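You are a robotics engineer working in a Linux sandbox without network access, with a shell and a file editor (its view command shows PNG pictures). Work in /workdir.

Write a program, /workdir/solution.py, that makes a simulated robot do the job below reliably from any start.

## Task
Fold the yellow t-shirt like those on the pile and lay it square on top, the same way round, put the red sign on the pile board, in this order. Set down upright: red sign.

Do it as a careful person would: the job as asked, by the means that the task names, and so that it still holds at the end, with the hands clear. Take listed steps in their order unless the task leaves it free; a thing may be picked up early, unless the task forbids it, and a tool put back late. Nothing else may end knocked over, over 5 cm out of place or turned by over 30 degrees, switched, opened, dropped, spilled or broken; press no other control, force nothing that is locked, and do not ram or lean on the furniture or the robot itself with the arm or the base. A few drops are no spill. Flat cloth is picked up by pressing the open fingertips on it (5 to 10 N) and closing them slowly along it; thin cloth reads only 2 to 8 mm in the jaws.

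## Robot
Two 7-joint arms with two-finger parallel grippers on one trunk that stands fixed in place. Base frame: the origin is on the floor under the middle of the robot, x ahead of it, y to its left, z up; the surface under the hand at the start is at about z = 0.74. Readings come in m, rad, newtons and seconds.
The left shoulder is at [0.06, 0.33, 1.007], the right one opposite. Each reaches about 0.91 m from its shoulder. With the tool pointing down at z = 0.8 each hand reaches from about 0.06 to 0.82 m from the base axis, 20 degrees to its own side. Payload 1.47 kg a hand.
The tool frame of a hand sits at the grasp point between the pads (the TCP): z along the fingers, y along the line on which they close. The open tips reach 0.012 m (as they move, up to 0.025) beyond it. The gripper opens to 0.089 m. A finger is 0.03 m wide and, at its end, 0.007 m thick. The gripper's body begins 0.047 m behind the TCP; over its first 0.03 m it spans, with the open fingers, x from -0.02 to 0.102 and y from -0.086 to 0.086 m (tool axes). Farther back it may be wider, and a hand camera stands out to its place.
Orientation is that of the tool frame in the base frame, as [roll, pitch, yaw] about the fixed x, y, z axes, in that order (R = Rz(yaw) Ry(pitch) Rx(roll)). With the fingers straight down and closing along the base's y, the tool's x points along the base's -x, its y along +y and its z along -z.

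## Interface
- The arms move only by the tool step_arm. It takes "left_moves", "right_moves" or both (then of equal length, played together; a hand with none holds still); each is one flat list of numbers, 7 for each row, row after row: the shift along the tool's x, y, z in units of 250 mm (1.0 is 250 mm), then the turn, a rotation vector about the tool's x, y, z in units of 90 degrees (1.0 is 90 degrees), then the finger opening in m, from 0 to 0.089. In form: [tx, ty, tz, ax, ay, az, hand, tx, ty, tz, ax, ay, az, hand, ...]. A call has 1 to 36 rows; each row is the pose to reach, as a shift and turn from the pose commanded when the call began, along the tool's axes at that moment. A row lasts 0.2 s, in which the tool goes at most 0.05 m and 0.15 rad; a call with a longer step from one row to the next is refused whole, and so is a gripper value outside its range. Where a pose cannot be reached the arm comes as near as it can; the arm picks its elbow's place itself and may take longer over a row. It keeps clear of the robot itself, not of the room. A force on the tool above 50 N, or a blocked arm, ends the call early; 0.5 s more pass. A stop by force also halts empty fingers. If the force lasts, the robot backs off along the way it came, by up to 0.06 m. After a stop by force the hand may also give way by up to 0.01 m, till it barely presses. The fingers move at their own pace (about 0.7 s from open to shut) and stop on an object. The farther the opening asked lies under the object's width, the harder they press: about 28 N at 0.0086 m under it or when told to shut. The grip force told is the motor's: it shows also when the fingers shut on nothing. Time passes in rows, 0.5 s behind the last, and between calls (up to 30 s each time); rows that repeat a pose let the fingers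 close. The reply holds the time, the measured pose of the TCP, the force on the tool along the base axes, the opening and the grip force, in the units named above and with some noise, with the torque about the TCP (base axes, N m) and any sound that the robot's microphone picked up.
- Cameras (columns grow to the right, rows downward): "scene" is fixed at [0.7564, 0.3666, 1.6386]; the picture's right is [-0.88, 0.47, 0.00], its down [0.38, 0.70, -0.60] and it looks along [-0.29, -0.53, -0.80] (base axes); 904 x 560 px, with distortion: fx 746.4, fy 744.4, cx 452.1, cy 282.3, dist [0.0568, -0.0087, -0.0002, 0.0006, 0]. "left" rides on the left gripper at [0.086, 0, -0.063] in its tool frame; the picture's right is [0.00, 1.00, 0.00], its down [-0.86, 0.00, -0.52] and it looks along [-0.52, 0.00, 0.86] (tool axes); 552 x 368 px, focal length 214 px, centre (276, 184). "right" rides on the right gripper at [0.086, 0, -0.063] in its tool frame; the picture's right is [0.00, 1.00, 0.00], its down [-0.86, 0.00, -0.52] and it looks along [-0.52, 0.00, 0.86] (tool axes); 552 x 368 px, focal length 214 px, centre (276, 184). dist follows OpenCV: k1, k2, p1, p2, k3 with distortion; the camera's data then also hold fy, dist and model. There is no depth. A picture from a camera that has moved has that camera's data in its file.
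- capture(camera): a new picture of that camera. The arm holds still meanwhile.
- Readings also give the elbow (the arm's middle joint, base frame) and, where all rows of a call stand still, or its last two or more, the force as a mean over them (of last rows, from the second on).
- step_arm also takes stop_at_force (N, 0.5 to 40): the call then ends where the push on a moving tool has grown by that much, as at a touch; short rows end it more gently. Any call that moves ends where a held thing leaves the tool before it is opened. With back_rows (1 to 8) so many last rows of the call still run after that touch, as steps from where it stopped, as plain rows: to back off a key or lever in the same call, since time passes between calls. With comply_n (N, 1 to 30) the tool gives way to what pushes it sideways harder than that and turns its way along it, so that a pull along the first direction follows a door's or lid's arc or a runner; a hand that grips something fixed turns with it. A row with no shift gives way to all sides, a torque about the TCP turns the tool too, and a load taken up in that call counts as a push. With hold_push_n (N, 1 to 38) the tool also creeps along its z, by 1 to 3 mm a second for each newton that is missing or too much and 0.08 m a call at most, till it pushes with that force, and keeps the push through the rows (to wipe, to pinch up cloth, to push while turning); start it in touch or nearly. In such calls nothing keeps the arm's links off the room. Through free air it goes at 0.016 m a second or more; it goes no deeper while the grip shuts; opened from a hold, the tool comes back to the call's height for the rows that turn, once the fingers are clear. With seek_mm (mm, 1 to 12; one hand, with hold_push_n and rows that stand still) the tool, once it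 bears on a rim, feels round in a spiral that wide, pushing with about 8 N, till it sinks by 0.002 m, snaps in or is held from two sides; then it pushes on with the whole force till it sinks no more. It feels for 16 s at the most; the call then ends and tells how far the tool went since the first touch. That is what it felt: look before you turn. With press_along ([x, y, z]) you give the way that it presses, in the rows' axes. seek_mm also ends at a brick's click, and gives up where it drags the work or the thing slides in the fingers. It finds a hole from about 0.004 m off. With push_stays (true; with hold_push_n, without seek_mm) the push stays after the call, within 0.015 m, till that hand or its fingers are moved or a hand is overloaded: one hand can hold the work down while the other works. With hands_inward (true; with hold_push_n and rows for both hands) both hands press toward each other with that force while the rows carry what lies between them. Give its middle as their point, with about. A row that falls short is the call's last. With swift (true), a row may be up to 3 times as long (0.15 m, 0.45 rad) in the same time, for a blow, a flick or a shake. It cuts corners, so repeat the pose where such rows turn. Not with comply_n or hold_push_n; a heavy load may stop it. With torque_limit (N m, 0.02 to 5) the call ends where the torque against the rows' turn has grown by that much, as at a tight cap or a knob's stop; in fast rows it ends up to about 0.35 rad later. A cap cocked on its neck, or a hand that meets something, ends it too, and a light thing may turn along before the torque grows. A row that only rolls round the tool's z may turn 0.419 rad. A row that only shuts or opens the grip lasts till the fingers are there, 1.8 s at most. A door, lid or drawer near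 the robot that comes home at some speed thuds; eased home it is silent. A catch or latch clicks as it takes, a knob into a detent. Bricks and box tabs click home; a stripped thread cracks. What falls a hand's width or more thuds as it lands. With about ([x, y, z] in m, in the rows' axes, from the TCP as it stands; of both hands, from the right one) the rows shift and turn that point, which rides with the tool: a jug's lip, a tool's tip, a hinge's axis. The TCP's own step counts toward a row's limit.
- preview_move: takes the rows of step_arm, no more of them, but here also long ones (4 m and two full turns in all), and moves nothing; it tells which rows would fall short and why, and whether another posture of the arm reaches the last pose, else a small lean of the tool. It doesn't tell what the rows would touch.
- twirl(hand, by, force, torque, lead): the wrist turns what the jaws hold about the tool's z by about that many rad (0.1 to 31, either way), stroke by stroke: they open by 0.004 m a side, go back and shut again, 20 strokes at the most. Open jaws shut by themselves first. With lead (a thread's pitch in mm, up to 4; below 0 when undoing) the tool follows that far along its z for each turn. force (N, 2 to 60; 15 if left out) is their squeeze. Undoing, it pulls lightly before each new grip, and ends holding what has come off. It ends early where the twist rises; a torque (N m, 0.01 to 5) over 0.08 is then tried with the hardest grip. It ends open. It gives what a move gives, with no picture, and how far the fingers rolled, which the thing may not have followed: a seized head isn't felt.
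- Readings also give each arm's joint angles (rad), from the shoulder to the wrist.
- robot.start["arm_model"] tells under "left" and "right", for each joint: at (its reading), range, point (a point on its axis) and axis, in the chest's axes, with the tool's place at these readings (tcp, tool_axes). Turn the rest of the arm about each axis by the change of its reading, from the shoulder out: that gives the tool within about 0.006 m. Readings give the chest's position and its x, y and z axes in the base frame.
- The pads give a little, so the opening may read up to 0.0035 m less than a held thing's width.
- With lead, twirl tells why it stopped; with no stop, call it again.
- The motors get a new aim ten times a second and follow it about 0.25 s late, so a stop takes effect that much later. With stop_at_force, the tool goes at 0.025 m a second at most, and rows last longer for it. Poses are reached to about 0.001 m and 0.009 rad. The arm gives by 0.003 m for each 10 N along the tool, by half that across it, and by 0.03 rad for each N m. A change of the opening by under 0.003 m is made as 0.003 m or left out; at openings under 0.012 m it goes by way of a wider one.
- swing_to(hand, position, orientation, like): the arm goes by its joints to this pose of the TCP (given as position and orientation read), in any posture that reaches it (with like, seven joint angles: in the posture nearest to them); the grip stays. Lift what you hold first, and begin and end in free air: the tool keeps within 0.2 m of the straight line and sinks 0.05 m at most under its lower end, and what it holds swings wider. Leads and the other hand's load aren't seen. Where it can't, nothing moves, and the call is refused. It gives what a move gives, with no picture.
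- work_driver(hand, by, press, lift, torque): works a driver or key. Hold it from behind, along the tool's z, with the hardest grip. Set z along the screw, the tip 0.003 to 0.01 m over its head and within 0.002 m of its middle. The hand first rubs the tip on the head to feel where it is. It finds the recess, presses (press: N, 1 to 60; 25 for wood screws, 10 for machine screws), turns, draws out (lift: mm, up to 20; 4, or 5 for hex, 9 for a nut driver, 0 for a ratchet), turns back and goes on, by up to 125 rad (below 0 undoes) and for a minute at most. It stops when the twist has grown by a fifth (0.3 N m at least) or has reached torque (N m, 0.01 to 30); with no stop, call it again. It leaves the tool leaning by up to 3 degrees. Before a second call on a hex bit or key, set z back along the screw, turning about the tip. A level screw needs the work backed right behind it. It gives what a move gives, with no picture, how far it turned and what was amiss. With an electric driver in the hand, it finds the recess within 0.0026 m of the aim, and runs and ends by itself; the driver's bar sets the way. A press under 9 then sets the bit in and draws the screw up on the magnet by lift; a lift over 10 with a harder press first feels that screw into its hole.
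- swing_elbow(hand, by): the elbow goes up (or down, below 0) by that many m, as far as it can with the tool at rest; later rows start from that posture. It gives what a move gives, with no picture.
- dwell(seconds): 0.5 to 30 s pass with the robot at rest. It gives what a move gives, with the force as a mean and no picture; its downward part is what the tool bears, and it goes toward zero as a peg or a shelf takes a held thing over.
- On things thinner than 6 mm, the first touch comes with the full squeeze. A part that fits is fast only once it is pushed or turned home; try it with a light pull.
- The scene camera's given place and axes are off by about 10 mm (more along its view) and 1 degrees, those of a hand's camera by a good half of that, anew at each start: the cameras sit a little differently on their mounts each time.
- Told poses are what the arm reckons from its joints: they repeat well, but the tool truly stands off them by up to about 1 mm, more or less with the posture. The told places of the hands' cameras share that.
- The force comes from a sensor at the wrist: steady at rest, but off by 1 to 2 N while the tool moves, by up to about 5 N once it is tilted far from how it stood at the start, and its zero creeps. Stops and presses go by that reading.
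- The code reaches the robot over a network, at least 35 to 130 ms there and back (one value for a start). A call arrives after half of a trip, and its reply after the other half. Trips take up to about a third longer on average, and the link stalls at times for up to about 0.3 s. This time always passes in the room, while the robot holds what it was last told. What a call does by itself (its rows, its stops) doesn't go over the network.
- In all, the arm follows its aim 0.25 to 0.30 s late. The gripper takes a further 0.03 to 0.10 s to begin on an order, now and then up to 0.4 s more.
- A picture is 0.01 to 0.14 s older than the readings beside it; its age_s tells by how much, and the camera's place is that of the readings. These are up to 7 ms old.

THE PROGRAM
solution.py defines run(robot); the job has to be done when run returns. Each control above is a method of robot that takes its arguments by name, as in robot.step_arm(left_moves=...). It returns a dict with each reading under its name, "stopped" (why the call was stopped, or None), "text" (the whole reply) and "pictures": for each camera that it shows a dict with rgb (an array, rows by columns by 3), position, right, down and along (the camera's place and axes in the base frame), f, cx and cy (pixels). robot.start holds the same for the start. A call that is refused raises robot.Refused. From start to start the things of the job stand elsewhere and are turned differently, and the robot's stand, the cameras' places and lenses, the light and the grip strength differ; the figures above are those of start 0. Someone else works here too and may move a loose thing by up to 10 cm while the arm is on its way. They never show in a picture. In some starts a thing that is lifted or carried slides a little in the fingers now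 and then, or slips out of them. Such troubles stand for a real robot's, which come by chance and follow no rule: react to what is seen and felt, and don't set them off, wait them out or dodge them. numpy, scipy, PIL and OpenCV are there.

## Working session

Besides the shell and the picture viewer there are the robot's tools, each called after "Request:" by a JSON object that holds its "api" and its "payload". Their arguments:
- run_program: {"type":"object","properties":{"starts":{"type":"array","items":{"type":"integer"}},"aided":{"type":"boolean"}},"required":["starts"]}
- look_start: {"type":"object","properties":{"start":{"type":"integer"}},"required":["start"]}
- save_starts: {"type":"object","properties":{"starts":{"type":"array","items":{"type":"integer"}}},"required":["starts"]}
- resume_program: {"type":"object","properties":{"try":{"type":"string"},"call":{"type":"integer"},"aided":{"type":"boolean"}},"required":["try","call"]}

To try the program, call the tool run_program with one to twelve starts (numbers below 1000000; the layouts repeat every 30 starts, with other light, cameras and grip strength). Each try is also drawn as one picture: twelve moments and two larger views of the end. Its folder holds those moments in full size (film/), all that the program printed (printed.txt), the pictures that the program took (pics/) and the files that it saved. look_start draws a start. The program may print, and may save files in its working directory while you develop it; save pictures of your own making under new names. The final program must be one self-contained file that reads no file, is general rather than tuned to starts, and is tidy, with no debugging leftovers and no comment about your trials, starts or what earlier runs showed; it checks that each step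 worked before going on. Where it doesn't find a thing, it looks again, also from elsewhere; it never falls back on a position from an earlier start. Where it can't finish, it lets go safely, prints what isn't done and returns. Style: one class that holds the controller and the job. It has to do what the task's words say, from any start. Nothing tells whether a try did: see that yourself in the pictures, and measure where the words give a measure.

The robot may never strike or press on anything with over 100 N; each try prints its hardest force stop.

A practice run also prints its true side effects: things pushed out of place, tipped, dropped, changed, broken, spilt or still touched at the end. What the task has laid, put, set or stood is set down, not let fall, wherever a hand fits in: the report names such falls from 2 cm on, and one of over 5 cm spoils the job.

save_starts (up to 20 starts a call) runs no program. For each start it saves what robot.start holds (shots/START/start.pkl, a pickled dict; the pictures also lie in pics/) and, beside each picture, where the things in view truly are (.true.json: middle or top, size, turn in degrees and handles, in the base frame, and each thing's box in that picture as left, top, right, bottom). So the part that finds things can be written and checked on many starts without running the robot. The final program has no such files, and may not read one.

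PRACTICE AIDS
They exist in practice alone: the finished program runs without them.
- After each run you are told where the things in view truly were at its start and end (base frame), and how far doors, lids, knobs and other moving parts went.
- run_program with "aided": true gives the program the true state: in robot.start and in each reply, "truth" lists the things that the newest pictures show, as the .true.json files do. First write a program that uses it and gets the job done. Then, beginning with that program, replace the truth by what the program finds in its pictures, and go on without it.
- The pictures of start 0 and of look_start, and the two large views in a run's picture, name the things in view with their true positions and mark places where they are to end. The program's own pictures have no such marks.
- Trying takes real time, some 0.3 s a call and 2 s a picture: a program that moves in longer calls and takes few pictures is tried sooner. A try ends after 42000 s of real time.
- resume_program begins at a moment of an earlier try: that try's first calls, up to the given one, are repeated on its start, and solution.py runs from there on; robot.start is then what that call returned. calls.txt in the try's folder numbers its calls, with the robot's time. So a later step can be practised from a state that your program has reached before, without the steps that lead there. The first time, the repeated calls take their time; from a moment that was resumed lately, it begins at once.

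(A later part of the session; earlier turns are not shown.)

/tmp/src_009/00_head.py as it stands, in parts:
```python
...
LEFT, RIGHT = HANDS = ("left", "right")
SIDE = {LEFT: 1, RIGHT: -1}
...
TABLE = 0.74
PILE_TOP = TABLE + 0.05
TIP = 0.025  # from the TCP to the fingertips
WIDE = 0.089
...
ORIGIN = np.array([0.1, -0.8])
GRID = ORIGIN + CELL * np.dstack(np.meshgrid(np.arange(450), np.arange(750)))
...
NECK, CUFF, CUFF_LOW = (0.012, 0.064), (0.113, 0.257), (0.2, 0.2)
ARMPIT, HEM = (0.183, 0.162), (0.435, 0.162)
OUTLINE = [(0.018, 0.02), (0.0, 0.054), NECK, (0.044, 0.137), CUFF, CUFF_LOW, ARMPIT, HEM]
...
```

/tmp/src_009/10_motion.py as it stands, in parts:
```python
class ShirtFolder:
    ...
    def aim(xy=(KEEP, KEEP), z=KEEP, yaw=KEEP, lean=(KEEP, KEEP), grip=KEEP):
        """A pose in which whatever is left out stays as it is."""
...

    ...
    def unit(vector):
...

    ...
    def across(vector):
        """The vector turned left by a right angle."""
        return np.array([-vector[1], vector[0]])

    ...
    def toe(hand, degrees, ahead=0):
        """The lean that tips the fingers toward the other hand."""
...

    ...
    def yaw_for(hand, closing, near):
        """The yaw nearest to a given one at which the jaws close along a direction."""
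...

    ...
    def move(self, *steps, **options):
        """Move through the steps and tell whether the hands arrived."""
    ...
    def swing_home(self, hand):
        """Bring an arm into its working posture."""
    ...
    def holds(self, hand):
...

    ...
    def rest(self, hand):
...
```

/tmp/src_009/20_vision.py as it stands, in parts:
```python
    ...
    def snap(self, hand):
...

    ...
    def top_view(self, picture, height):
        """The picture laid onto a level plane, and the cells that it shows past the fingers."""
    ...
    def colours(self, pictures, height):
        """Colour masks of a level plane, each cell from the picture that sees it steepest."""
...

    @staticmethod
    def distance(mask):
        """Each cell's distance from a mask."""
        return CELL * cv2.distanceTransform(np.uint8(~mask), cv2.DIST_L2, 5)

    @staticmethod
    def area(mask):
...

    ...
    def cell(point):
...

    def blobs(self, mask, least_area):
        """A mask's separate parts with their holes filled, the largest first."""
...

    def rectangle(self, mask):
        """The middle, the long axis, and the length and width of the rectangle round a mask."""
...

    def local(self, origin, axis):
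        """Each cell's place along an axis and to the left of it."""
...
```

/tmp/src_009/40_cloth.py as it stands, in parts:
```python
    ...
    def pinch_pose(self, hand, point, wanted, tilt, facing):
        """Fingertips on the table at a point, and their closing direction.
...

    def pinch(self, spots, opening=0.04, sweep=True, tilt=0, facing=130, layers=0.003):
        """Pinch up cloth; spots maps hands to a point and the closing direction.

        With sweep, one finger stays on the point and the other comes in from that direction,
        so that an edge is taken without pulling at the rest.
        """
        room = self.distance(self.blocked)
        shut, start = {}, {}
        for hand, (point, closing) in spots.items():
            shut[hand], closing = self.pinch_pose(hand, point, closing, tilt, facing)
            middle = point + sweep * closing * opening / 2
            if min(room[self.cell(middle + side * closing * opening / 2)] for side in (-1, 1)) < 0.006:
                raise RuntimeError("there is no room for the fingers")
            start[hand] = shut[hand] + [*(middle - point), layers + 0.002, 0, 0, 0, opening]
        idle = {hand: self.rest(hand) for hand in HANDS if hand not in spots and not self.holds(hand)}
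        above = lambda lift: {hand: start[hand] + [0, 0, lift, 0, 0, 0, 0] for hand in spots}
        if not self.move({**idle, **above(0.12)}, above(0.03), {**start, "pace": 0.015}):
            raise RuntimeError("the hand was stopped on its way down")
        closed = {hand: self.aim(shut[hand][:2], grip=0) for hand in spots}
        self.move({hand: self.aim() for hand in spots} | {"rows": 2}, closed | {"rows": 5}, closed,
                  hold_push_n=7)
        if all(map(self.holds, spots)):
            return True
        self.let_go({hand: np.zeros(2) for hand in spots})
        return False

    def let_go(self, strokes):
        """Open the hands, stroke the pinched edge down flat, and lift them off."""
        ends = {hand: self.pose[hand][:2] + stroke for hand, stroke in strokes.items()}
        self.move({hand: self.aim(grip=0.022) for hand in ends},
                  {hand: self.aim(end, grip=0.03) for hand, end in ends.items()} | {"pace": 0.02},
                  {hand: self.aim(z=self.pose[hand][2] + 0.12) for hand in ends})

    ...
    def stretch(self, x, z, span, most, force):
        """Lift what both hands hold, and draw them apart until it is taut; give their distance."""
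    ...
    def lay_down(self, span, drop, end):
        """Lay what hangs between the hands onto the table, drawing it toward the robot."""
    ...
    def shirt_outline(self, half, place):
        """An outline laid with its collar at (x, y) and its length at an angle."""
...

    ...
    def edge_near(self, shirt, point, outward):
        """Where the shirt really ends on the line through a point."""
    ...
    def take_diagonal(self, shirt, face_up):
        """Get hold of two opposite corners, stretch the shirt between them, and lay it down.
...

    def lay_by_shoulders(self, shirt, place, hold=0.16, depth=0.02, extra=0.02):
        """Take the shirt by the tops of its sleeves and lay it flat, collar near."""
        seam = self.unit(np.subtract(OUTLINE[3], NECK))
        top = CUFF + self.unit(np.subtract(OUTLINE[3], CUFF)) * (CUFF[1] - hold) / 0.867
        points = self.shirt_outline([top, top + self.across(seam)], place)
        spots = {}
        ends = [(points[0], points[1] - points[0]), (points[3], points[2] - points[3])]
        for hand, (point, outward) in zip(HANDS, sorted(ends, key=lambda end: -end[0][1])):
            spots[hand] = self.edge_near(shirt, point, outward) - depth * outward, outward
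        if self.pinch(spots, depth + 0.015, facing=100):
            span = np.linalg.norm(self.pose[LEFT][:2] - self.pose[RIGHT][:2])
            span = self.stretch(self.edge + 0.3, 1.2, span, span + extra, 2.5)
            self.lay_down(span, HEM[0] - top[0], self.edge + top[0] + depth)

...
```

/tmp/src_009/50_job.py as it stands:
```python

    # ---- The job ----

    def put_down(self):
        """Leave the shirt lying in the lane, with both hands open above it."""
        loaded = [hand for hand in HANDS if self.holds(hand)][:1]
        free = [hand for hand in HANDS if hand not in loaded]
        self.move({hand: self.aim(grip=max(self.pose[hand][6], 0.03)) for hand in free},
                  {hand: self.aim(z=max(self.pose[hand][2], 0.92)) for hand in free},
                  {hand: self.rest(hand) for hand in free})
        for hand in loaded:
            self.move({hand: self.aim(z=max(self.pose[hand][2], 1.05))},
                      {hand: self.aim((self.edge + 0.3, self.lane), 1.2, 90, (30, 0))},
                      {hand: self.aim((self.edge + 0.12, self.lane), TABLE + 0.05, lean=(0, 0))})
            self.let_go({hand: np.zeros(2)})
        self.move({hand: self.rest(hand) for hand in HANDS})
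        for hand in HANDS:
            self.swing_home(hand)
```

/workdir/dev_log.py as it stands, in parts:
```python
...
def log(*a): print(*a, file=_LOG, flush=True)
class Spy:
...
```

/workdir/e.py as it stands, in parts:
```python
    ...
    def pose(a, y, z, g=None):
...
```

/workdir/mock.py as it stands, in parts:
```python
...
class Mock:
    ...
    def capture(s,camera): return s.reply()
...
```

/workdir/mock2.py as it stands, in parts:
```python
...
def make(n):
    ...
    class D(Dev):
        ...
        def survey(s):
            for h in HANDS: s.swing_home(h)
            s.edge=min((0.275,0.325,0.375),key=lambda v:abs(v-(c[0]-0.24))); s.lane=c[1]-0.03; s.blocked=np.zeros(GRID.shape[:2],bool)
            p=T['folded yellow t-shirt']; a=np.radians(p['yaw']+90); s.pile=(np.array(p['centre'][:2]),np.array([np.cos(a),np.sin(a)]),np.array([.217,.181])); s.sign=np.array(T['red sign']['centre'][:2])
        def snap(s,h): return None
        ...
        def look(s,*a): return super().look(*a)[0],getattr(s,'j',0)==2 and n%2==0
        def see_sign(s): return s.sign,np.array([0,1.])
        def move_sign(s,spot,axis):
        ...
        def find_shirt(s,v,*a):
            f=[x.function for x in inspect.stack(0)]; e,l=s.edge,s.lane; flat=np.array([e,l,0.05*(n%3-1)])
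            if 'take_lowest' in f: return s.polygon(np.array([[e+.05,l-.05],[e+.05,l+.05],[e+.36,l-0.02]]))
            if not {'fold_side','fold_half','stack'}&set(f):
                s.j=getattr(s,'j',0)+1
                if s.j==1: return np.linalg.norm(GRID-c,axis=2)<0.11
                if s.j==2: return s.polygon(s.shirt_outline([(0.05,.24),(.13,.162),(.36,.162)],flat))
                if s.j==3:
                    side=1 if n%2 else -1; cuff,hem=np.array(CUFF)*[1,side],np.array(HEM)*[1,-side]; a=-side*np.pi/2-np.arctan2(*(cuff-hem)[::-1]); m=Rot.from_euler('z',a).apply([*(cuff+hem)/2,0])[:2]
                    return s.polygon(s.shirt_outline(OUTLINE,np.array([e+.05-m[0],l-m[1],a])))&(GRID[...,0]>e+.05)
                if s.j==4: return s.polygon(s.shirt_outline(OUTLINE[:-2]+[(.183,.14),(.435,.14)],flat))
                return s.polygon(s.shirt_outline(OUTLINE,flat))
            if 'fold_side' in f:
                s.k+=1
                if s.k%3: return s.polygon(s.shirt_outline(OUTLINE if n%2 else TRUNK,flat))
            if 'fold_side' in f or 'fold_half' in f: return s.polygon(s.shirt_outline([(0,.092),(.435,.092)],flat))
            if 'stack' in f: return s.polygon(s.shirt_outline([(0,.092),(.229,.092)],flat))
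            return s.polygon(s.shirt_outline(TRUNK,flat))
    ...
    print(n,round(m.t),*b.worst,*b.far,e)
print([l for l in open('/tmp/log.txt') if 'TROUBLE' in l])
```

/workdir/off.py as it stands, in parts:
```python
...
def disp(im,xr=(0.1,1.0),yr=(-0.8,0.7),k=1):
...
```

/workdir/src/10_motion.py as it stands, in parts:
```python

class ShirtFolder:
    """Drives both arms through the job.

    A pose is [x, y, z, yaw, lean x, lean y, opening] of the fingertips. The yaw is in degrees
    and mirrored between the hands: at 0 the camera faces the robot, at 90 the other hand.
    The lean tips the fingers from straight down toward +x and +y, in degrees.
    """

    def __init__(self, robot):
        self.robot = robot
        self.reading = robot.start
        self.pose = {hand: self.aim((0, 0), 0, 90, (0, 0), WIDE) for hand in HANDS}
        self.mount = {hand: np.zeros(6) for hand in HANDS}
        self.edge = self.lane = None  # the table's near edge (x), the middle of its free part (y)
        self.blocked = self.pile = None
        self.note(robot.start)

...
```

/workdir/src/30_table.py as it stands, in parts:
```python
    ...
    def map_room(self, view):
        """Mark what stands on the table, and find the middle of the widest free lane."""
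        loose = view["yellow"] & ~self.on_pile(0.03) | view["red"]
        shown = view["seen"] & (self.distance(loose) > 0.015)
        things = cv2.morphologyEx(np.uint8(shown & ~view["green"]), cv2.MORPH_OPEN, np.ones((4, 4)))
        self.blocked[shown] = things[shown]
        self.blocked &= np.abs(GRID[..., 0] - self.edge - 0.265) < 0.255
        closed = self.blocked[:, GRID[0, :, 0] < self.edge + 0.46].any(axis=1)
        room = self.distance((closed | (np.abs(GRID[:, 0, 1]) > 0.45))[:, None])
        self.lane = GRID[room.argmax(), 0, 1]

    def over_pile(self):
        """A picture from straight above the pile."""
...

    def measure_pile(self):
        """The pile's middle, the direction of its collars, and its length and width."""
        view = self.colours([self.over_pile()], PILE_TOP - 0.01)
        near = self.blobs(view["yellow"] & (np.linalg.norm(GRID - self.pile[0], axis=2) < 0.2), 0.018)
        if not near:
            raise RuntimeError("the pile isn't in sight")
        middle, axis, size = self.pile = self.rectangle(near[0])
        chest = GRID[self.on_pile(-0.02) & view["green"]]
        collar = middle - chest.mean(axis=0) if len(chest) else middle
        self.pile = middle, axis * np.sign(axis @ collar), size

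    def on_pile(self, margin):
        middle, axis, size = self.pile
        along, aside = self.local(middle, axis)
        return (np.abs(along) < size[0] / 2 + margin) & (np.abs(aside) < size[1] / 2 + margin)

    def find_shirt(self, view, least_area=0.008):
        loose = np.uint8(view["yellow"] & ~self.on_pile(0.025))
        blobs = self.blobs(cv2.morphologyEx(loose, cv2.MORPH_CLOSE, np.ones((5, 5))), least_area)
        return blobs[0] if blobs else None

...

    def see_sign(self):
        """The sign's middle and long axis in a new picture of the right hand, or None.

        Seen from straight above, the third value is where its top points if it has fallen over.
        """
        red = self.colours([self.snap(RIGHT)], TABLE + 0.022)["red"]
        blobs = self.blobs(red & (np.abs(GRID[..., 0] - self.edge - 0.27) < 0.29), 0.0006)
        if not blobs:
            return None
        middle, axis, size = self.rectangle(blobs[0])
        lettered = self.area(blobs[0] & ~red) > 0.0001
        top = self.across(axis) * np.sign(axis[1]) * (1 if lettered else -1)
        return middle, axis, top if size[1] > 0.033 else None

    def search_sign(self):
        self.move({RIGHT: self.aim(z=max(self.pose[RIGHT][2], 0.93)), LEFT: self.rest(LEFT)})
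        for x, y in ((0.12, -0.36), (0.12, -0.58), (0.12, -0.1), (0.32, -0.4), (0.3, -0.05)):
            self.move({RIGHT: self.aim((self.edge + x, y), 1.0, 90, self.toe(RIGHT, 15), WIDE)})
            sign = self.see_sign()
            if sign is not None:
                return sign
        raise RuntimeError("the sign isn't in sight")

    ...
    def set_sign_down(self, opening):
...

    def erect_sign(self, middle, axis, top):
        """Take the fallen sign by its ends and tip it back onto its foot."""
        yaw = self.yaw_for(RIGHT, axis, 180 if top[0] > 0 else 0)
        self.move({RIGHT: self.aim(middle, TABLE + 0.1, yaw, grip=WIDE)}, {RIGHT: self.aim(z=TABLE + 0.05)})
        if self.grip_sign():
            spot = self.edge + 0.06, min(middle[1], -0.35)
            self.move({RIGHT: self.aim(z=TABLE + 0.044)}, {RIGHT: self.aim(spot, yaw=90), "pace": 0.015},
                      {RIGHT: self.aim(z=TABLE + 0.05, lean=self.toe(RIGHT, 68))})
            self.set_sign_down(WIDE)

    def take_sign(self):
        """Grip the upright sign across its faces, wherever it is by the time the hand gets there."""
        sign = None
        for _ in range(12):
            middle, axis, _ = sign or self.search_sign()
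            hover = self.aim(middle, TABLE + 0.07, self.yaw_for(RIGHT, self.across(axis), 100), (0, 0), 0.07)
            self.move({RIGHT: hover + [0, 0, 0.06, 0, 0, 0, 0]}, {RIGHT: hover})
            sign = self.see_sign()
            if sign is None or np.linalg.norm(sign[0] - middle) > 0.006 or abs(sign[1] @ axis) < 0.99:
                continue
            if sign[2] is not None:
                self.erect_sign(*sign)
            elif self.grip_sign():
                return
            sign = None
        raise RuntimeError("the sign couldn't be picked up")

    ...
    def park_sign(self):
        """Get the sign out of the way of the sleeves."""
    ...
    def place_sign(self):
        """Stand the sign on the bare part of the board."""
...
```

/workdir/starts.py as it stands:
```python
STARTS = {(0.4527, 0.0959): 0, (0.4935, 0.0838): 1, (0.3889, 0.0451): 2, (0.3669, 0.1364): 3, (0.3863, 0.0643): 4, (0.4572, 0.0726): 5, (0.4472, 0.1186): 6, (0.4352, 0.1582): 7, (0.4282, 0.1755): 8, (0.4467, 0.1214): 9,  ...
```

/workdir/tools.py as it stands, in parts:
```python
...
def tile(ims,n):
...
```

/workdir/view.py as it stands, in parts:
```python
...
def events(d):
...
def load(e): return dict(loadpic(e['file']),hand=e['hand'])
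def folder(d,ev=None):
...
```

View /workdir/v/a.png

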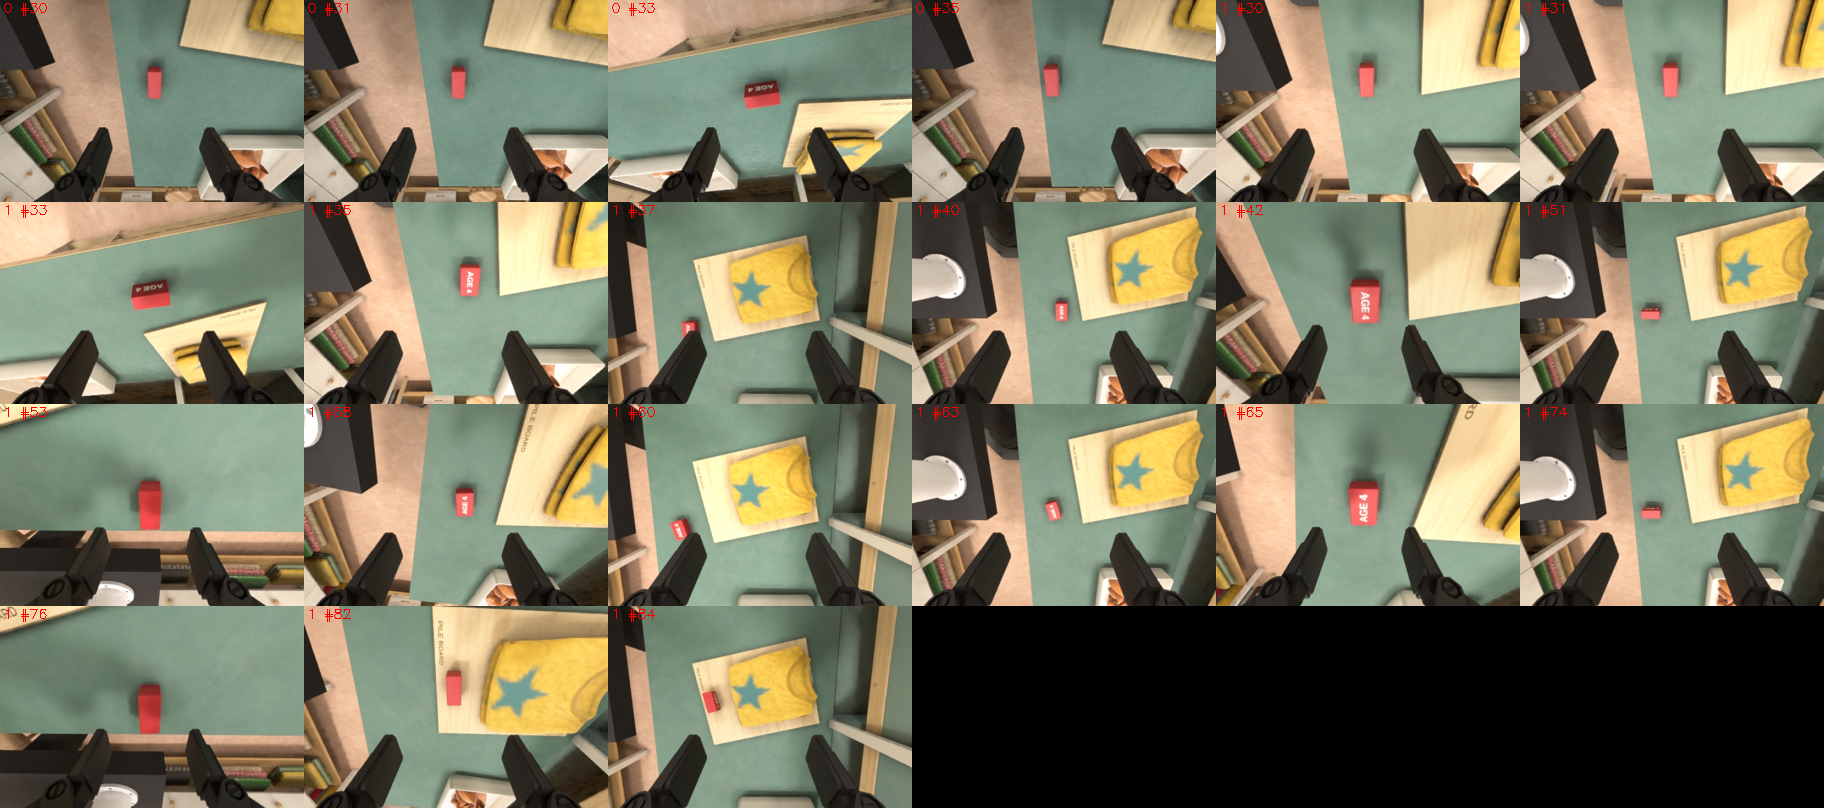

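```bash
cd /workdir && cat > a.py <<'E'
from view import *
ims=[]
for run,n,ks in (('010',1,(35,42,58,65)),('009',1,(193,))):
    d=f'runs/{run}_start{n}'; ev=events(d); b=folder(d,ev)
    for e in ev:
        if e['kind']=='pic' and e['n'] in ks:
            p=load(e); v=b.colours([p],TABLE+0.022); bl=b.blobs(v['red']&(np.abs(GRID[...,0]-b.edge-0.27)<0.29),0.0006)[0]
            m,ax,sz=b.rectangle(bl); let=bl&~v['red']&(b.distance(~bl)>0.004)
            al=(GRID[let]-m)@ax; h=np.histogram(al,np.arange(-.031,.032,.002))[0]
            print(e['n'],ax.round(2),h,'centroid shift',round(1e3*(al.mean()-(al.min()+al.max())/2),2))
            xr,yr=(m[0]-.04,m[0]+.04),(m[1]-.05,m[1]+.05)
            ims+=[disp(b.top_view(p,TABLE+0.022)[0],xr,yr,6),disp(let,xr,yr,6)]
cv2.imwrite('v/a.png',tile(ims,4))
E
python a.py
```

```text
35 [0. 1.] [0 0 0 4 6 6 4 3 0 6 6 6 6 6 6 6 6 6 6 5 5 6 5 5 2 0 0 0 0 0 0] centroid shift 0.3
42 [0. 1.] [0 0 5 6 6 4 2 0 2 6 6 6 6 5 6 7 6 6 5 4 5 6 5 4 0 0 0 0 0 0 0] centroid shift 0.89/workdir/a.py:10: RuntimeWarning: Mean of empty slice.
  print(e['n'],ax.round(2),h,'centroid shift',round(1e3*(al.mean()-(al.min()+al.max())/2),2))
numpy/_core/_methods.py:144: RuntimeWarning: invalid value encountered in scalar divide
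  ret = ret.dtype.type(ret / rcount)
Traceback (most recent call last):
  File "/workdir/a.py", line 10, in <module>
    print(e['n'],ax.round(2),h,'centroid shift',round(1e3*(al.mean()-(al.min()+al.max())/2),2))
                                                                      ~~~~~~^^
ValueError: zero-size array to reduction operation minimum which has no identity
```

View /workdir/v/a.png

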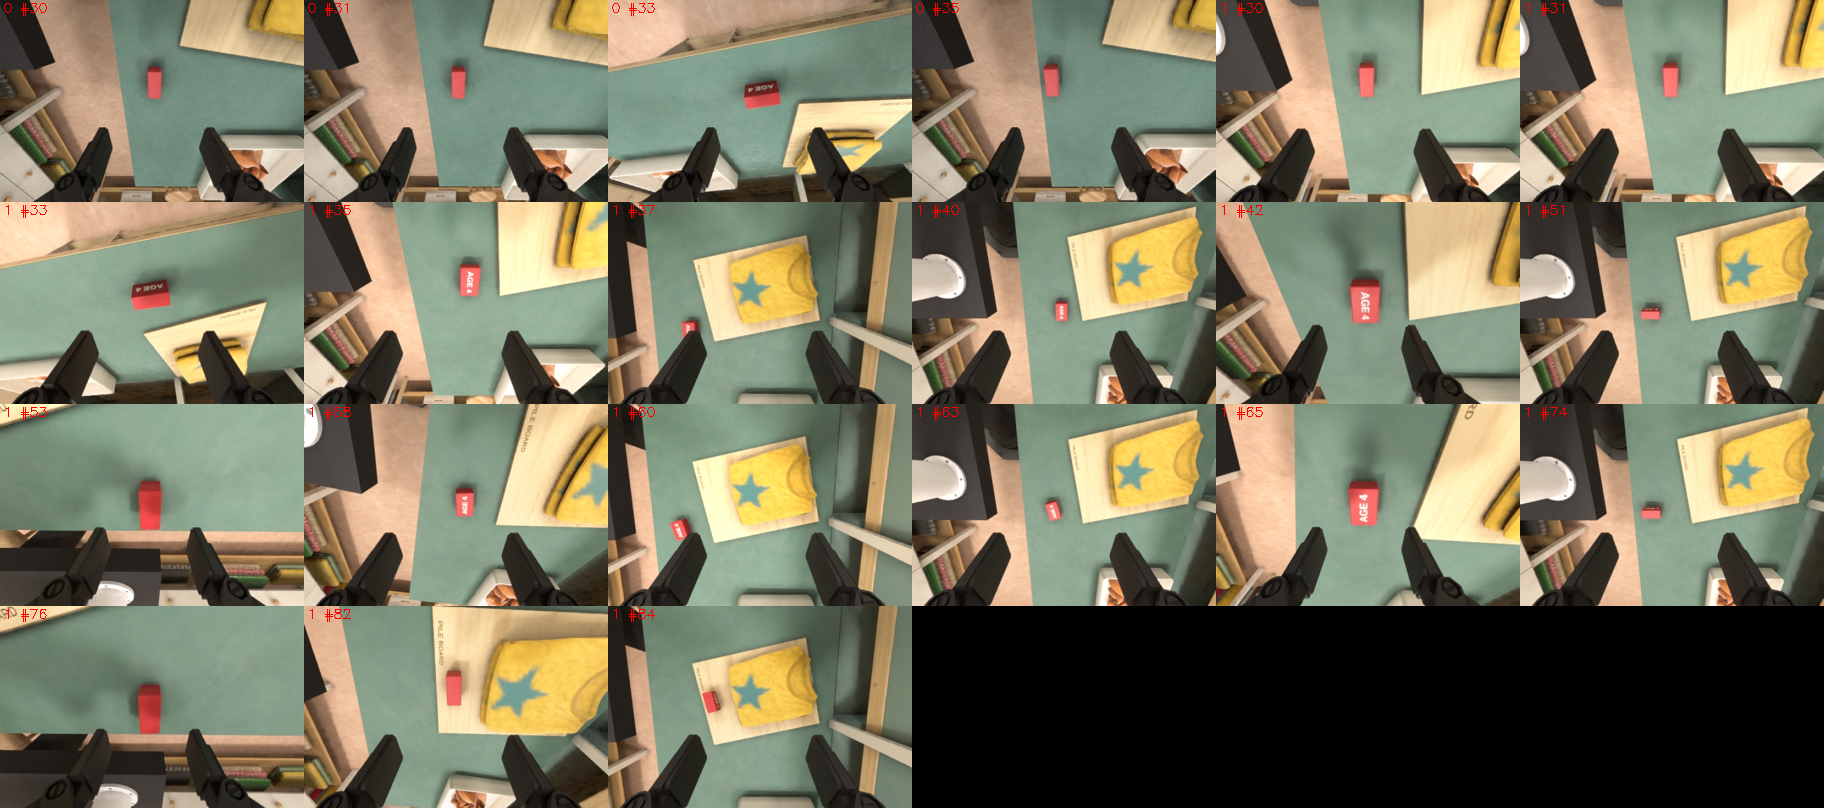

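```bash
cd /workdir && python - <<'E'
s=open('src/30_table.py').read()
a=s.index('    def see_sign'); b=s.index('    def search_sign')
s=s[:a]+'''    def see_sign(self):
        """The sign's middle, long axis and size in a new picture of the right hand, or None."""
        red = self.colours([self.snap(RIGHT)], TABLE + 0.022)["red"]
        blobs = self.blobs(self.closed(red) & (np.abs(GRID[..., 0] - self.edge - 0.27) < 0.29), 0.0006)
        return self.rectangle(blobs[0]) if blobs else None

    def sign_top(self, picture, middle, axis):
        """Where the fallen sign's top points. Its label is a word, a gap and a figure."""
        along, aside = self.local(middle, axis)
        band = np.abs(aside) < 0.007
        red, green, _ = self.top_view(picture, TABLE + 0.022)[0][band].T + 1.0
        pale = np.array([(green / red)[np.abs(along[band] - place) < 0.002].mean()
                         for place in np.linspace(-0.025, 0.025, 51)])
        label = np.flatnonzero(pale >= (pale.min() + pale.max()) / 2)
        inside = np.linspace(label[0], label[-1], 41)[6:-6].astype(int)
        return self.across(axis if pale[inside].argmin() > len(inside) / 2 else -axis)

'''+s[b:]
s=s.replace('''    def erect_sign(self, middle, axis, top):
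        """Take the fallen sign by its ends and tip it back onto its foot."""
        yaw = self.yaw_for(RIGHT, axis, 180 if top[0] > 0 else 0)
''','''    def erect_sign(self, middle, axis):
        """Take the fallen sign by its ends, the camera over its top, and tip it back onto its foot."""
        top = self.sign_top(self.snap(RIGHT), middle, axis)
        yaw = np.clip((205 - np.degrees(np.arctan2(top[1], top[0]))) % 360 - 25, 0, 305)
''')
s=s.replace('''            if sign[2] is not None:
                self.erect_sign(*sign)''','''            if sign[2][1] > SIGN_THICK:
                self.erect_sign(*sign[:2])''')
s=s.replace('''        self.move({RIGHT: self.aim(z=TABLE + 0.044)},
                  *({RIGHT: self.aim(xy, yaw=yaw), "pace": 0.015} for xy in way))
        self.set_sign_down(0.045)
        sign = self.see_sign()
        return sign is not None and np.linalg.norm(sign[0] - spot) < 0.015 and sign[2] is None
''','''        self.move({RIGHT: self.aim(z=TABLE + 0.042)},
                  *({RIGHT: self.aim(xy, yaw=yaw), "pace": 0.015} for xy in way))
        held = self.holds(RIGHT)
        self.set_sign_down(0.045)
        sign = self.see_sign()
        return held and sign and np.linalg.norm(sign[0] - spot) < 0.015 and sign[2][1] < SIGN_THICK
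''')
s=s.replace('''        loose = np.uint8(view["yellow"] & ~self.on_pile(0.025))
        blobs = self.blobs(cv2.morphologyEx(loose, cv2.MORPH_CLOSE, np.ones((5, 5))), least_area)
''','''        blobs = self.blobs(self.closed(view["yellow"] & ~self.on_pile(0.025)), least_area)
''')
s=s.replace("        closed = self.blocked[:, GRID[0, :, 0] < self.edge + 0.46].any(axis=1)\n        room = self.distance((closed |","        taken = self.blocked[:, GRID[0, :, 0] < self.edge + 0.46].any(axis=1)\n        room = self.distance((taken |")
open('src/30_table.py','w').write(s)
s=open('src/20_vision.py').read()
s=s.replace('''    @staticmethod
    def polygon(corners):''','''    @staticmethod
    def closed(mask):
        return cv2.morphologyEx(np.uint8(mask), cv2.MORPH_CLOSE, np.ones((5, 5))) > 0

    @staticmethod
    def polygon(corners):''')
open('src/20_vision.py','w').write(s)
s=open('src/00_head.py').read()
s=s.replace('TIP = 0.025','SIGN_THICK = 0.033  # seen from above, the sign is thinner than this while it stands\nTIP = 0.025')
open('src/00_head.py','w').write(s)
E
cat > a.py <<'E'
from view import *
for run,n,ks in (('010',1,(35,42,58,65)),('009',1,(193,))):
    d=f'runs/{run}_start{n}'; ev=events(d); b=folder(d,ev)
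    for e in ev:
        if e['kind']=='pic' and e['n'] in ks:
            p=load(e); out=[]
            for blur in (0,1,1.6):
                q=dict(p,rgb=cv2.GaussianBlur(p['rgb'],(0,0),blur) if blur else p['rgb']); b.snap=lambda h:q
                m,ax,sz=b.see_sign(); top=b.sign_top(q,m,ax); out.append((top.round(2),sz.round(3)))
            print(e['n'],out,np.clip((205 - np.degrees(np.arctan2(top[1], top[0]))) % 360 - 25, 0, 305))
E
python a.py
```

```text
35 [(array([ 1., -0.]), array([0.06 , 0.034])), (array([1., 0.]), array([0.06 , 0.034])), (array([ 1., -0.]), array([0.058, 0.034]))] 180.0
42 [(array([ 1., -0.]), array([0.064, 0.034])), (array([ 1., -0.]), array([0.062, 0.034])), (array([ 1., -0.]), array([0.062, 0.034]))] 180.0
58 [(array([-0.96, -0.27]), array([0.066, 0.037])), (array([-0.96, -0.27]), array([0.066, 0.036])), (array([-0.95, -0.32]), array([0.065, 0.036]))] 0.0
65 [(array([-0.96, -0.29]), array([0.066, 0.037])), (array([-0.96, -0.29]), array([0.065, 0.036])), (array([-0.96, -0.29]), array([0.065, 0.036]))] 0.0
193 [(array([0.97, 0.22]), array([0.065, 0.041])), (array([0.97, 0.24]), array([0.065, 0.041])), (array([0.97, 0.24]), array([0.065, 0.041]))] 165.96372413635254
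```

```bash
cd /workdir && python - <<'E'
s=open('src/00_head.py').read()
s=s.replace('SIGN_THICK = 0.033','SIGN_THICK = 0.0315')
s=s.replace('''

class ShirtFolder:''','''# How far from the middle the sides are creased, and how far short of the collar the hem ends.
CREASE_AT_SLEEVE, CREASE_AT_HEM, HEM_SHORT = 0.087, 0.08, 0.03
HEM_FIRST, HEM_STROKE, HALF_STROKE, HALF_WIDEN = True, 0.025, 0.0, 0.004


class ShirtFolder:''')
s=s.replace('''        self.blocked = self.pile = None
''','''        self.blocked = self.pile = self.chest = None
        self.troubles = (RuntimeError, robot.Refused)
''')
open('src/00_head.py','w').write(s)

s=open('src/30_table.py').read()
a=s.index('    def measure_pile'); b=s.index('    def on_pile')
s=s[:a]+'''    def pile_top(self, height):
        """The pile's mask, and the middle of the print that shows on it."""
        view = self.colours([self.over_pile()], height)
        near = self.blobs(view["yellow"] & (np.linalg.norm(GRID - self.pile[0], axis=2) < 0.25), 0.018)
        if not near:
            raise RuntimeError("the pile isn't in sight")
        hull = self.polygon(cv2.convexHull(np.float32(GRID[near[0]]))[:, 0])
        prints = self.blobs(view["green"] & (self.distance(~hull) > 0.006), 0.0008)
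        return near[0], GRID[prints[0]].mean(axis=0) if prints else None

    def measure_pile(self):
        """The pile's middle, the direction of its collars, and its length and width."""
        mask, self.chest = self.pile_top(PILE_TOP - 0.01)
        if self.chest is None:
            raise RuntimeError("the pile's top shirt can't be made out")
        middle, axis, size = self.rectangle(mask)
        self.pile = middle, axis * np.sign(axis @ (middle - self.chest)), size

'''+s[b:]
open('src/30_table.py','w').write(s)

s=open('src/40_cloth.py').read()
a=s.index('    def pinch(self'); b=s.index('    def let_go')
s=s[:a]+'''    def has_room(self, point):
        return self.distance(self.blocked)[self.cell(point)] > 0.01

    def pinch(self, spots, opening=0.04, sweep=True, tilt=0, facing=130, height=0.003):
        """Pinch up cloth that lies so high; spots maps hands to a point and the closing direction.

        With sweep, one finger stays on the point and the other comes in from that direction,
        so that an edge is taken without pulling at the rest.
        """
        shut, start = {}, {}
        for hand, (point, closing) in spots.items():
            shut[hand], closing = self.pinch_pose(hand, point, closing, tilt, facing)
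            middle = point + sweep * closing * opening / 2
            tips = middle + closing * opening / 2, middle - closing * opening / 2
            if TABLE + height < PILE_TOP and not all(map(self.has_room, tips)):
                raise RuntimeError("there is no room for the fingers")
            start[hand] = shut[hand] + [*(middle - point), height + 0.002, 0, 0, 0, opening]
        idle = {hand: self.rest(hand) for hand in HANDS if hand not in spots and not self.holds(hand)}
        above = lambda lift: {hand: start[hand] + [0, 0, lift, 0, 0, 0, 0] for hand in spots}
        if not self.move({**idle, **above(0.12)}, above(0.03), {**start, "pace": 0.015}):
            raise RuntimeError("the hand was stopped on its way down")
        closed = {hand: self.aim(shut[hand][:2], grip=0) for hand in spots}
        self.move({hand: self.aim() for hand in spots} | {"rows": 2}, closed | {"rows": 5}, closed,
                  hold_push_n=7)
        if all(map(self.holds, spots)):
            return True
        self.let_go({hand: np.zeros(2) for hand in spots})
        return False

'''+s[b:]
a=s.index('    def lay_by_shoulders')
s=s[:a]+'''    def lay_by_shoulders(self, shirt, place, hold, depth):
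        """Take the shirt by its top edge, so far out from the middle, and lay it flat, collar near."""
        seam = self.unit(np.subtract(OUTLINE[3], NECK))
        top = CUFF + self.unit(np.subtract(OUTLINE[3], CUFF)) * (CUFF[1] - hold) / 0.867
        points = self.shirt_outline([top, top + self.across(seam)], place)
        spots = {}
        ends = [(points[0], points[1] - points[0]), (points[3], points[2] - points[3])]
        for hand, (point, outward) in zip(HANDS, sorted(ends, key=lambda end: -end[0][1])):
            spots[hand] = self.edge_near(shirt, point, outward) - depth * outward, outward
        if self.pinch(spots, depth + 0.015, facing=100):
            span = np.linalg.norm(self.pose[LEFT][:2] - self.pose[RIGHT][:2])
            span = self.stretch(self.edge + 0.3, 1.2, span, span + 0.03, 2.5)
            self.lay_down(span, HEM[0] - top[0], self.edge + top[0] + depth)

    def spread(self):
        """Bring the shirt to lie flat and face down; give its collar's place and its long axis."""
        lays = 0
        for _ in range(18):
            shirt, face_up = self.look()
            flat, flaw = self.fit_flat(shirt)
            diagonal, diagonal_flaw = self.fit_diagonal(shirt, self.edge + 0.05)
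            if flaw < 0.025 + 0.018 * lays and not face_up:
                return flat[:2], np.array([np.cos(flat[2]), np.sin(flat[2])])
            lays += 1
            try:
                if diagonal_flaw < 0.1 and lays <= 2:
                    self.lay_by_shoulders(shirt, diagonal, 0.145, 0.02)
                elif flaw < 0.15 and not face_up and lays <= 4:
                    self.lay_by_shoulders(shirt, flat, 0.18, 0.016)
                else:
                    lays = 0
                    self.take_diagonal(shirt, face_up)
            except self.troubles:
                self.put_down()
        raise RuntimeError("the shirt couldn't be spread")

    # ---- Folding ----

    def fold_over(self, goals, height, stroke, toe):
        """Carry what the hands pinch over to their goals in a low arc, and lay it down."""
        steps, strokes = [{} for _ in range(6)], {}
        for hand, goal in goals.items():
            start, way = self.pose[hand], goal - self.pose[hand][:2]
            strokes[hand] = stroke * self.unit(way)
            for step, angle in zip(steps, np.linspace(0, np.pi, 7)[1:]):
                share = (1 - np.cos(angle)) / 2
                rise = share * height + 0.3 * np.linalg.norm(way) * np.sin(angle)
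                lean = start[4:6] + share * (self.toe(hand, toe) - start[4:6] if toe else 0)
                step[hand] = self.aim(start[:2] + share * way, start[2] + rise, lean=lean)
        self.carry(*steps)
        self.let_go(strokes)

    def fold_side(self, hand, collar, axis):
        """Fold in one side: first the hem corner, then the sleeve, then whatever still sticks out."""
        outward = SIDE[hand] * self.across(axis)
        down, out = self.local(collar, axis)
        out = SIDE[hand] * out

        def tip(mask):
            score = np.where(mask, out, -1)
            return np.array([np.clip(down[score > score.max() - 0.003].mean(), 0.03, HEM[0] - 0.02), score.max()])

        shirt, _ = self.look()
        parts = [(np.abs(down - HEM[0] + 0.03) < 0.008, CREASE_AT_HEM), (down < 0.25, CREASE_AT_SLEEVE)]
        todo = [(part, crease, tip(shirt & part)) for part, crease in parts[::1 if HEM_FIRST else -1]]
        for _ in range(6):
            part, crease, unfolded = todo[0] if todo else (True, CREASE_AT_SLEEVE, tip(shirt))
            if not todo and unfolded[1] < crease + 0.025:
                return
            end = collar + tip(shirt & part) @ [axis, outward]
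            inset = next((inset for inset in (0.024, 0.035, 0.05) if self.has_room(end + (0.043 - inset) * outward)), 0.065)
            if self.pinch({hand: (end - inset * outward, outward)}, height=0.005):
                goal = collar + unfolded[0] * axis + (2 * crease - unfolded[1] + inset) * outward
                self.fold_over({hand: goal}, 0.014, 0.025 if unfolded[0] < 0.25 else HEM_STROKE, 0)
                todo = todo[1:]
            shirt, _ = self.look()
        raise RuntimeError("a side of the shirt doesn't stay folded")

    def fold_half(self, collar, axis):
        """Fold the hem up to the shoulders."""
        down, out = self.local(collar, axis)
        for inset in (0.025, 0.032, 0.04):
            shirt, _ = self.look()
            end = out[shirt & (np.abs(down - down[shirt].max() + 0.04) < 0.015)]
            half = max(np.ptp(end) / 2 - inset - 0.003, 0.05)
            spots, goals = {}, {}
            for hand in HANDS:
                outward = SIDE[hand] * self.across(axis)
                aside = (end.min() + end.max()) / 2 + SIDE[hand] * half
                hem = down[shirt & (np.abs(out - aside) < 0.01)].max(initial=0.3)
                spots[hand] = collar + (hem - inset) * axis + aside * self.across(axis), 0.5 * axis + 0.866 * outward
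                goals[hand] = collar + (HEM_SHORT + inset + HEM[0] - min(hem, HEM[0])) * axis + (half + HALF_WIDEN) * outward
            if self.pinch(spots, tilt=24, facing=170, height=0.006):
                self.fold_over(goals, 0.02, HALF_STROKE, 18)
                return
        raise RuntimeError("the hem couldn't be pinched")

    # ---- Stacking ----

    def misfit(self, shirt, axis):
        """By how much the folded shirt differs in size from the pile, or falls short of a rectangle."""
        size = np.array([np.ptp(place[shirt]) for place in self.local(ORIGIN, axis)])
        return max(np.abs(size - self.pile[2] - 0.005).max(), (size.prod() - self.area(shirt)) / size[0])

    def take_by_crease(self, axis, tolerance):
        down, out = self.local(ORIGIN, axis)
        for _ in range(3):
            shirt, _ = self.look(0.012)
            if self.misfit(shirt, axis) > tolerance:
                raise RuntimeError("the shirt isn't folded neatly")
            middle = np.mean(np.percentile(out[shirt], [5, 95]))
            spots = {}
            for hand in HANDS:
                aside = middle + SIDE[hand] * 0.062
                crease = down[shirt & (np.abs(out - aside) < 0.01)].max(initial=0)
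                spots[hand] = ORIGIN + (crease - 0.03) * axis + aside * self.across(axis), axis
            if self.pinch(spots, 0.05, tilt=8, facing=270, height=0.012):
                return
        raise RuntimeError("the folded shirt couldn't be pinched")

    def stack(self, axis):
        """Lift the folded shirt by its crease and lay it onto the pile, which turns it face up."""
        middle, ahead, size = self.pile
        drop, far, near = size[0] - 0.03, size[0] / 2, 0.03 - size[0] / 2

        def over(along, z, lean):
            return {hand: self.aim(middle + along * ahead + SIDE[hand] * 0.062 * self.across(ahead), z,
                                   self.yaw_for(hand, ahead, 270),
                                   lean * ahead - SIDE[hand] * 8 * self.across(ahead)) for hand in HANDS}

        self.carry({hand: self.aim(self.pose[hand][:2] - 0.06 * axis, TABLE + 0.14) for hand in HANDS},
                   {hand: self.aim(z=PILE_TOP + drop + 0.05) for hand in HANDS},
                   over(0, PILE_TOP + drop + 0.05, 30), over(far + 0.015, PILE_TOP + drop + 0.035, 60),
                   over(far + 0.015, PILE_TOP + drop + 0.025, 60) | {"rows": 2},
                   over(near + 0.04, PILE_TOP + 0.05, 15) | {"pace": 0.03},
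                   over(near, PILE_TOP + 0.02, 10) | {"pace": 0.02})
        self.let_go({hand: -0.04 * ahead for hand in HANDS})

    def offset_on_pile(self):
        """How far the shirt reaches past the pile's edges, or its print lies from the one below."""
        self.move({LEFT: self.rest(LEFT)})
        mask, chest = self.pile_top(PILE_TOP + 0.008)
        middle, axis, size = self.pile
        past = max(np.abs(place[mask]).max() - half for place, half in zip(self.local(middle, axis), size / 2))
        return np.inf if chest is None else max(past, np.linalg.norm(chest - self.chest))

    def unstack(self):
        """Take the shirt off the pile again."""
        middle, axis, _ = self.pile
        for aside in (0, 0.05, -0.05):
            spot = middle - 0.05 * axis + aside * self.across(axis)
            if self.pinch({RIGHT: (spot, self.across(axis))}, 0.06, sweep=False, height=0.075):
                break
        self.put_down()
'''
open('src/40_cloth.py','w').write(s)

open('src/50_job.py','w').write('''
    # ---- The job ----

    def put_down(self):
        """Leave the shirt lying in the lane, with both hands open above it."""
        loaded = [hand for hand in HANDS if self.holds(hand)][:1]
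        free = [hand for hand in HANDS if hand not in loaded]
        self.move({hand: self.aim(grip=max(self.pose[hand][6], 0.03)) for hand in free},
                  {hand: self.aim(z=max(self.pose[hand][2], 0.92)) for hand in free},
                  {hand: self.rest(hand) for hand in free})
        for hand in loaded:
            self.move({hand: self.aim(z=max(self.pose[hand][2], 1.05))},
                      {hand: self.aim((self.edge + 0.3, self.lane), 1.2, 90, (30, 0))},
                      {hand: self.aim((self.edge + 0.12, self.lane), TABLE + 0.05, lean=(0, 0))})
            self.let_go({hand: np.zeros(2)})
        self.move({hand: self.rest(hand) for hand in HANDS})
        for hand in HANDS:
            self.swing_home(hand)

    def fold_and_stack(self, attempts=4):
        """Get the shirt onto the pile, starting over after a bad result; tell whether it lies neatly."""
        for attempt in range(attempts):
            last, carried = attempt == attempts - 1, False
            try:
                collar, axis = self.spread()
                for hand in HANDS:
                    self.fold_side(hand, collar, axis)
                self.fold_half(collar, axis)
                self.measure_pile()
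                self.take_by_crease(axis, np.inf if last else 0.025)
                carried = True
                self.stack(axis)
                neat = self.offset_on_pile() < 0.02
                if neat or last:
                    return neat
            except self.troubles as trouble:
                print("Starting over:", trouble)
                self.put_down()
            if carried:
                self.unstack()
        raise RuntimeError("the shirt couldn't be folded")

    def do_job(self):
        undone = ["the shirt isn't folded neatly on the pile", "the sign isn't on the board"]
        try:
            self.survey()
            self.park_sign()
            if self.fold_and_stack():
                undone.pop(0)
            self.place_sign()
            undone.pop()
            self.move({hand: self.rest(hand) for hand in HANDS})
        except self.troubles as trouble:
            print("Stopped:", trouble)
            self.give_up()
        print("Not done: " + "; ".join(undone) if undone else "Done.")

    def give_up(self):
        """Lower whatever is still held, let go, and lift the hands clear."""
        for hand in HANDS:
            try:
                if self.holds(hand):
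                    self.move({hand: self.aim(z=TABLE + 0.012)}, stop_at_force=4)
                self.move({hand: self.aim(grip=0.06), "rows": 3}, {hand: self.aim(z=max(self.pose[hand][2], 0.98))})
            except self.troubles as trouble:
                print(f"The {hand} hand couldn't be drawn back:", trouble)
''')
E
cat > dev.py <<'E'
import traceback, inspect
def print(*a): log("NOTE", *a)
class Dev(ShirtFolder):
    hang = False
    def let_go(self, strokes):
        if inspect.stack(0)[1].function in ("fold_over", "stack"): self.robot.capture(camera="scene")
        super().let_go(strokes)
    def carry(self, *steps, **k):
        if self.hang and inspect.stack(0)[1].function == "stack":
            super().carry(*steps[:3]); self.robot.capture(camera="scene"); steps = steps[3:]
        super().carry(*steps, **k)
    def survey(self):
        super().survey(); log("SURVEY", self.edge, self.lane, self.pile)
    def look(self, *a):
        r = super().look(*a); log("LOOK", "area", round(self.area(r[0]), 4), "star", r[1], "lane", round(self.lane, 3)); return r
    def pinch(self, spots, *a, **k):
        r = super().pinch(spots, *a, **k); log("PINCH", {h: np.round(np.r_[s], 3).tolist() for h, s in spots.items()}, r); return r
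    def fit_flat(self, shirt):
        self._flat = super().fit_flat(shirt); return self._flat
    def fit_diagonal(self, *a):
        r = super().fit_diagonal(*a); log("FIT", self._flat[0].round(3), round(self._flat[1], 3), round(r[1], 3)); return r
    def lay_by_shoulders(self, shirt, place, *a):
        log("RELAY", a); super().lay_by_shoulders(shirt, place, *a)
    def fold_half(self, *a):
        log("HALF"); super().fold_half(*a)
    def put_down(self):
        log("TROUBLE", __import__("sys").exc_info()[1]); super().put_down()
    def misfit(self, shirt, axis):
        r = super().misfit(shirt, axis); size = np.array([np.ptp(p[shirt]) for p in self.local(ORIGIN, axis)])
        log("NOTE package", size.round(3), "fill %.2f misfit %.3f" % (self.area(shirt) / size.prod(), r)); return r
    def offset_on_pile(self):
        r = super().offset_on_pile(); log("NOTE offset %.3f" % r); return r
    def fold_and_stack(self): return super().fold_and_stack(1)
VAR = {  # hem first, crease at hem, hem stroke, half stroke, widen, hang picture
    0: (1, .08, .025, 0, .004, 0), 1: (1, .07, .025, 0, .004, 1), 2: (0, .08, .025, 0, .004, 0), 3: (1, .06, .025, 0, .004, 0),
    7: (1, .08, .025, .01, .01, 1), 8: (0, .07, .025, 0, .01, 1), 11: (1, .07, .01, .01, .004, 0), 12: (1, .08, .01, 0, .01, 0),
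    14: (0, .06, .025, .01, .004, 0), 19: (1, .07, .025, 0, .01, 0), 24: (1, .06, .01, 0, .01, 1), 29: (1, .08, .035, 0, 0, 0)}
def job(b, n):
    v = VAR.get(n, VAR[0]); b.hang = v[5]
    globals().update(HEM_FIRST=v[0], CREASE_AT_HEM=v[1], HEM_STROKE=v[2], HALF_STROKE=v[3], HALF_WIDEN=v[4])
    b.do_job()
def run(robot):
    b = Dev(Spy(robot))
    try: job(b, STARTS[tuple(robot.start["left_position"][:2])])
    except Exception: log(traceback.format_exc())
E
sh build.sh
python - <<'E'
s=open('/workdir/mock2.py').read()
s=s.replace("s.sign=np.array(T['red sign']['centre'][:2])","s.sign=np.array(T['red sign']['centre'][:2]); s.chest=s.pile[0]")
s=s.replace("def see_sign(s): return s.sign,np.array([0,1.])","def see_sign(s): return s.sign,np.array([0,1.]),(.06,.026)\n        def pile_top(s,h): s.over_pile(); return s.on_pile(0),s.chest")
s=s.replace("'fold_half','stack'}","'fold_half','take_by_crease'}").replace("if 'stack' in f:","if 'take_by_crease' in f:")
s=s.replace("return s.polygon(s.shirt_outline([(0,.092),(.435,.092)],flat))","return s.polygon(s.shirt_outline([(0,.092),(.435,.07)],flat))")
s=s.replace("if 'TROUBLE' in l]","if 'TROUBLE' in l or 'NOTE St' in l or 'NOTE Not' in l]")
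open('/workdir/mock2.py','w').write(s)
E
time python mock2.py 0 1 2 3 7 8 11 12 14 19 24 29
```

```text
Traceback (most recent call last):
  File "/workdir/solution.py", line 897, in do_job
    self.survey()
    ~~~~~~~~~~~^^
  File "/workdir/mock2.py", line 21, in survey
    for h in HANDS: s.swing_home(h)
                    ~~~~~~~~~~~~^^^
  File "/workdir/solution.py", line 183, in swing_home
    reply = self.robot.swing_to(hand=hand, position=tcp.tolist(), like=POSTURE,
  File "/workdir/solution.py", line 938, in call
    log(f"#{s.n} t={r['time_s']:.1f} real={_time.time()-t:.0f} n={n}", *[f"| {h[0]} {np.round(r[h+'_position'],3).tolist()} w={r[h+'_width']} g={r[h+'_grip_force']} f={r[h+'_ft_force']} q={np.round(r[h+'_joint angles'],1).tolist()}" for h in hs])
    ~~~^^^^^^^^^^^^^^^^^^^^^^^^^^^^^^^^^^^^^^^^^^^^^^^^^^^^^^^^^^^^^^^^^^^^^^^^^^^^^^^^^^^^^^^^^^^^^^^^^^^^^^^^^^^^^^^^^^^^^^^^^^^^^^^^^^^^^^^^^^^^^^^^^^^^^^^^^^^^^^^^^^^^^^^^^^^^^^^^^^^^^^^^^^^^^^^^^^^^^^^^^^^^^^^^^^^^^^^^^^^^^^^^^^^^^^^^^^^^^^^
  File "/workdir/solution.py", line 922, in log
    def log(*a): print(*a, file=_LOG, flush=True)
                 ~~~~~^^^^^^^^^^^^^^^^^^^^^^^^^^^
TypeError: print() got an unexpected keyword argument 'file'

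During handling of the above exception, another exception occurred:

Traceback (most recent call last):
  File "/workdir/mock2.py", line 63, in <module>
    try: job(b,n); e=''
         ~~~^^^^^
  File "/workdir/solution.py", line 984, in job
    b.do_job()
    ~~~~~~~~^^
  File "/workdir/solution.py", line 904, in do_job
    except self.troubles as trouble:
           ^^^^^^^^^^^^^
AttributeError: 'D' object has no attribute 'troubles'

real	0m0.867s
user	0m0.773s
sys	0m0.149s
```

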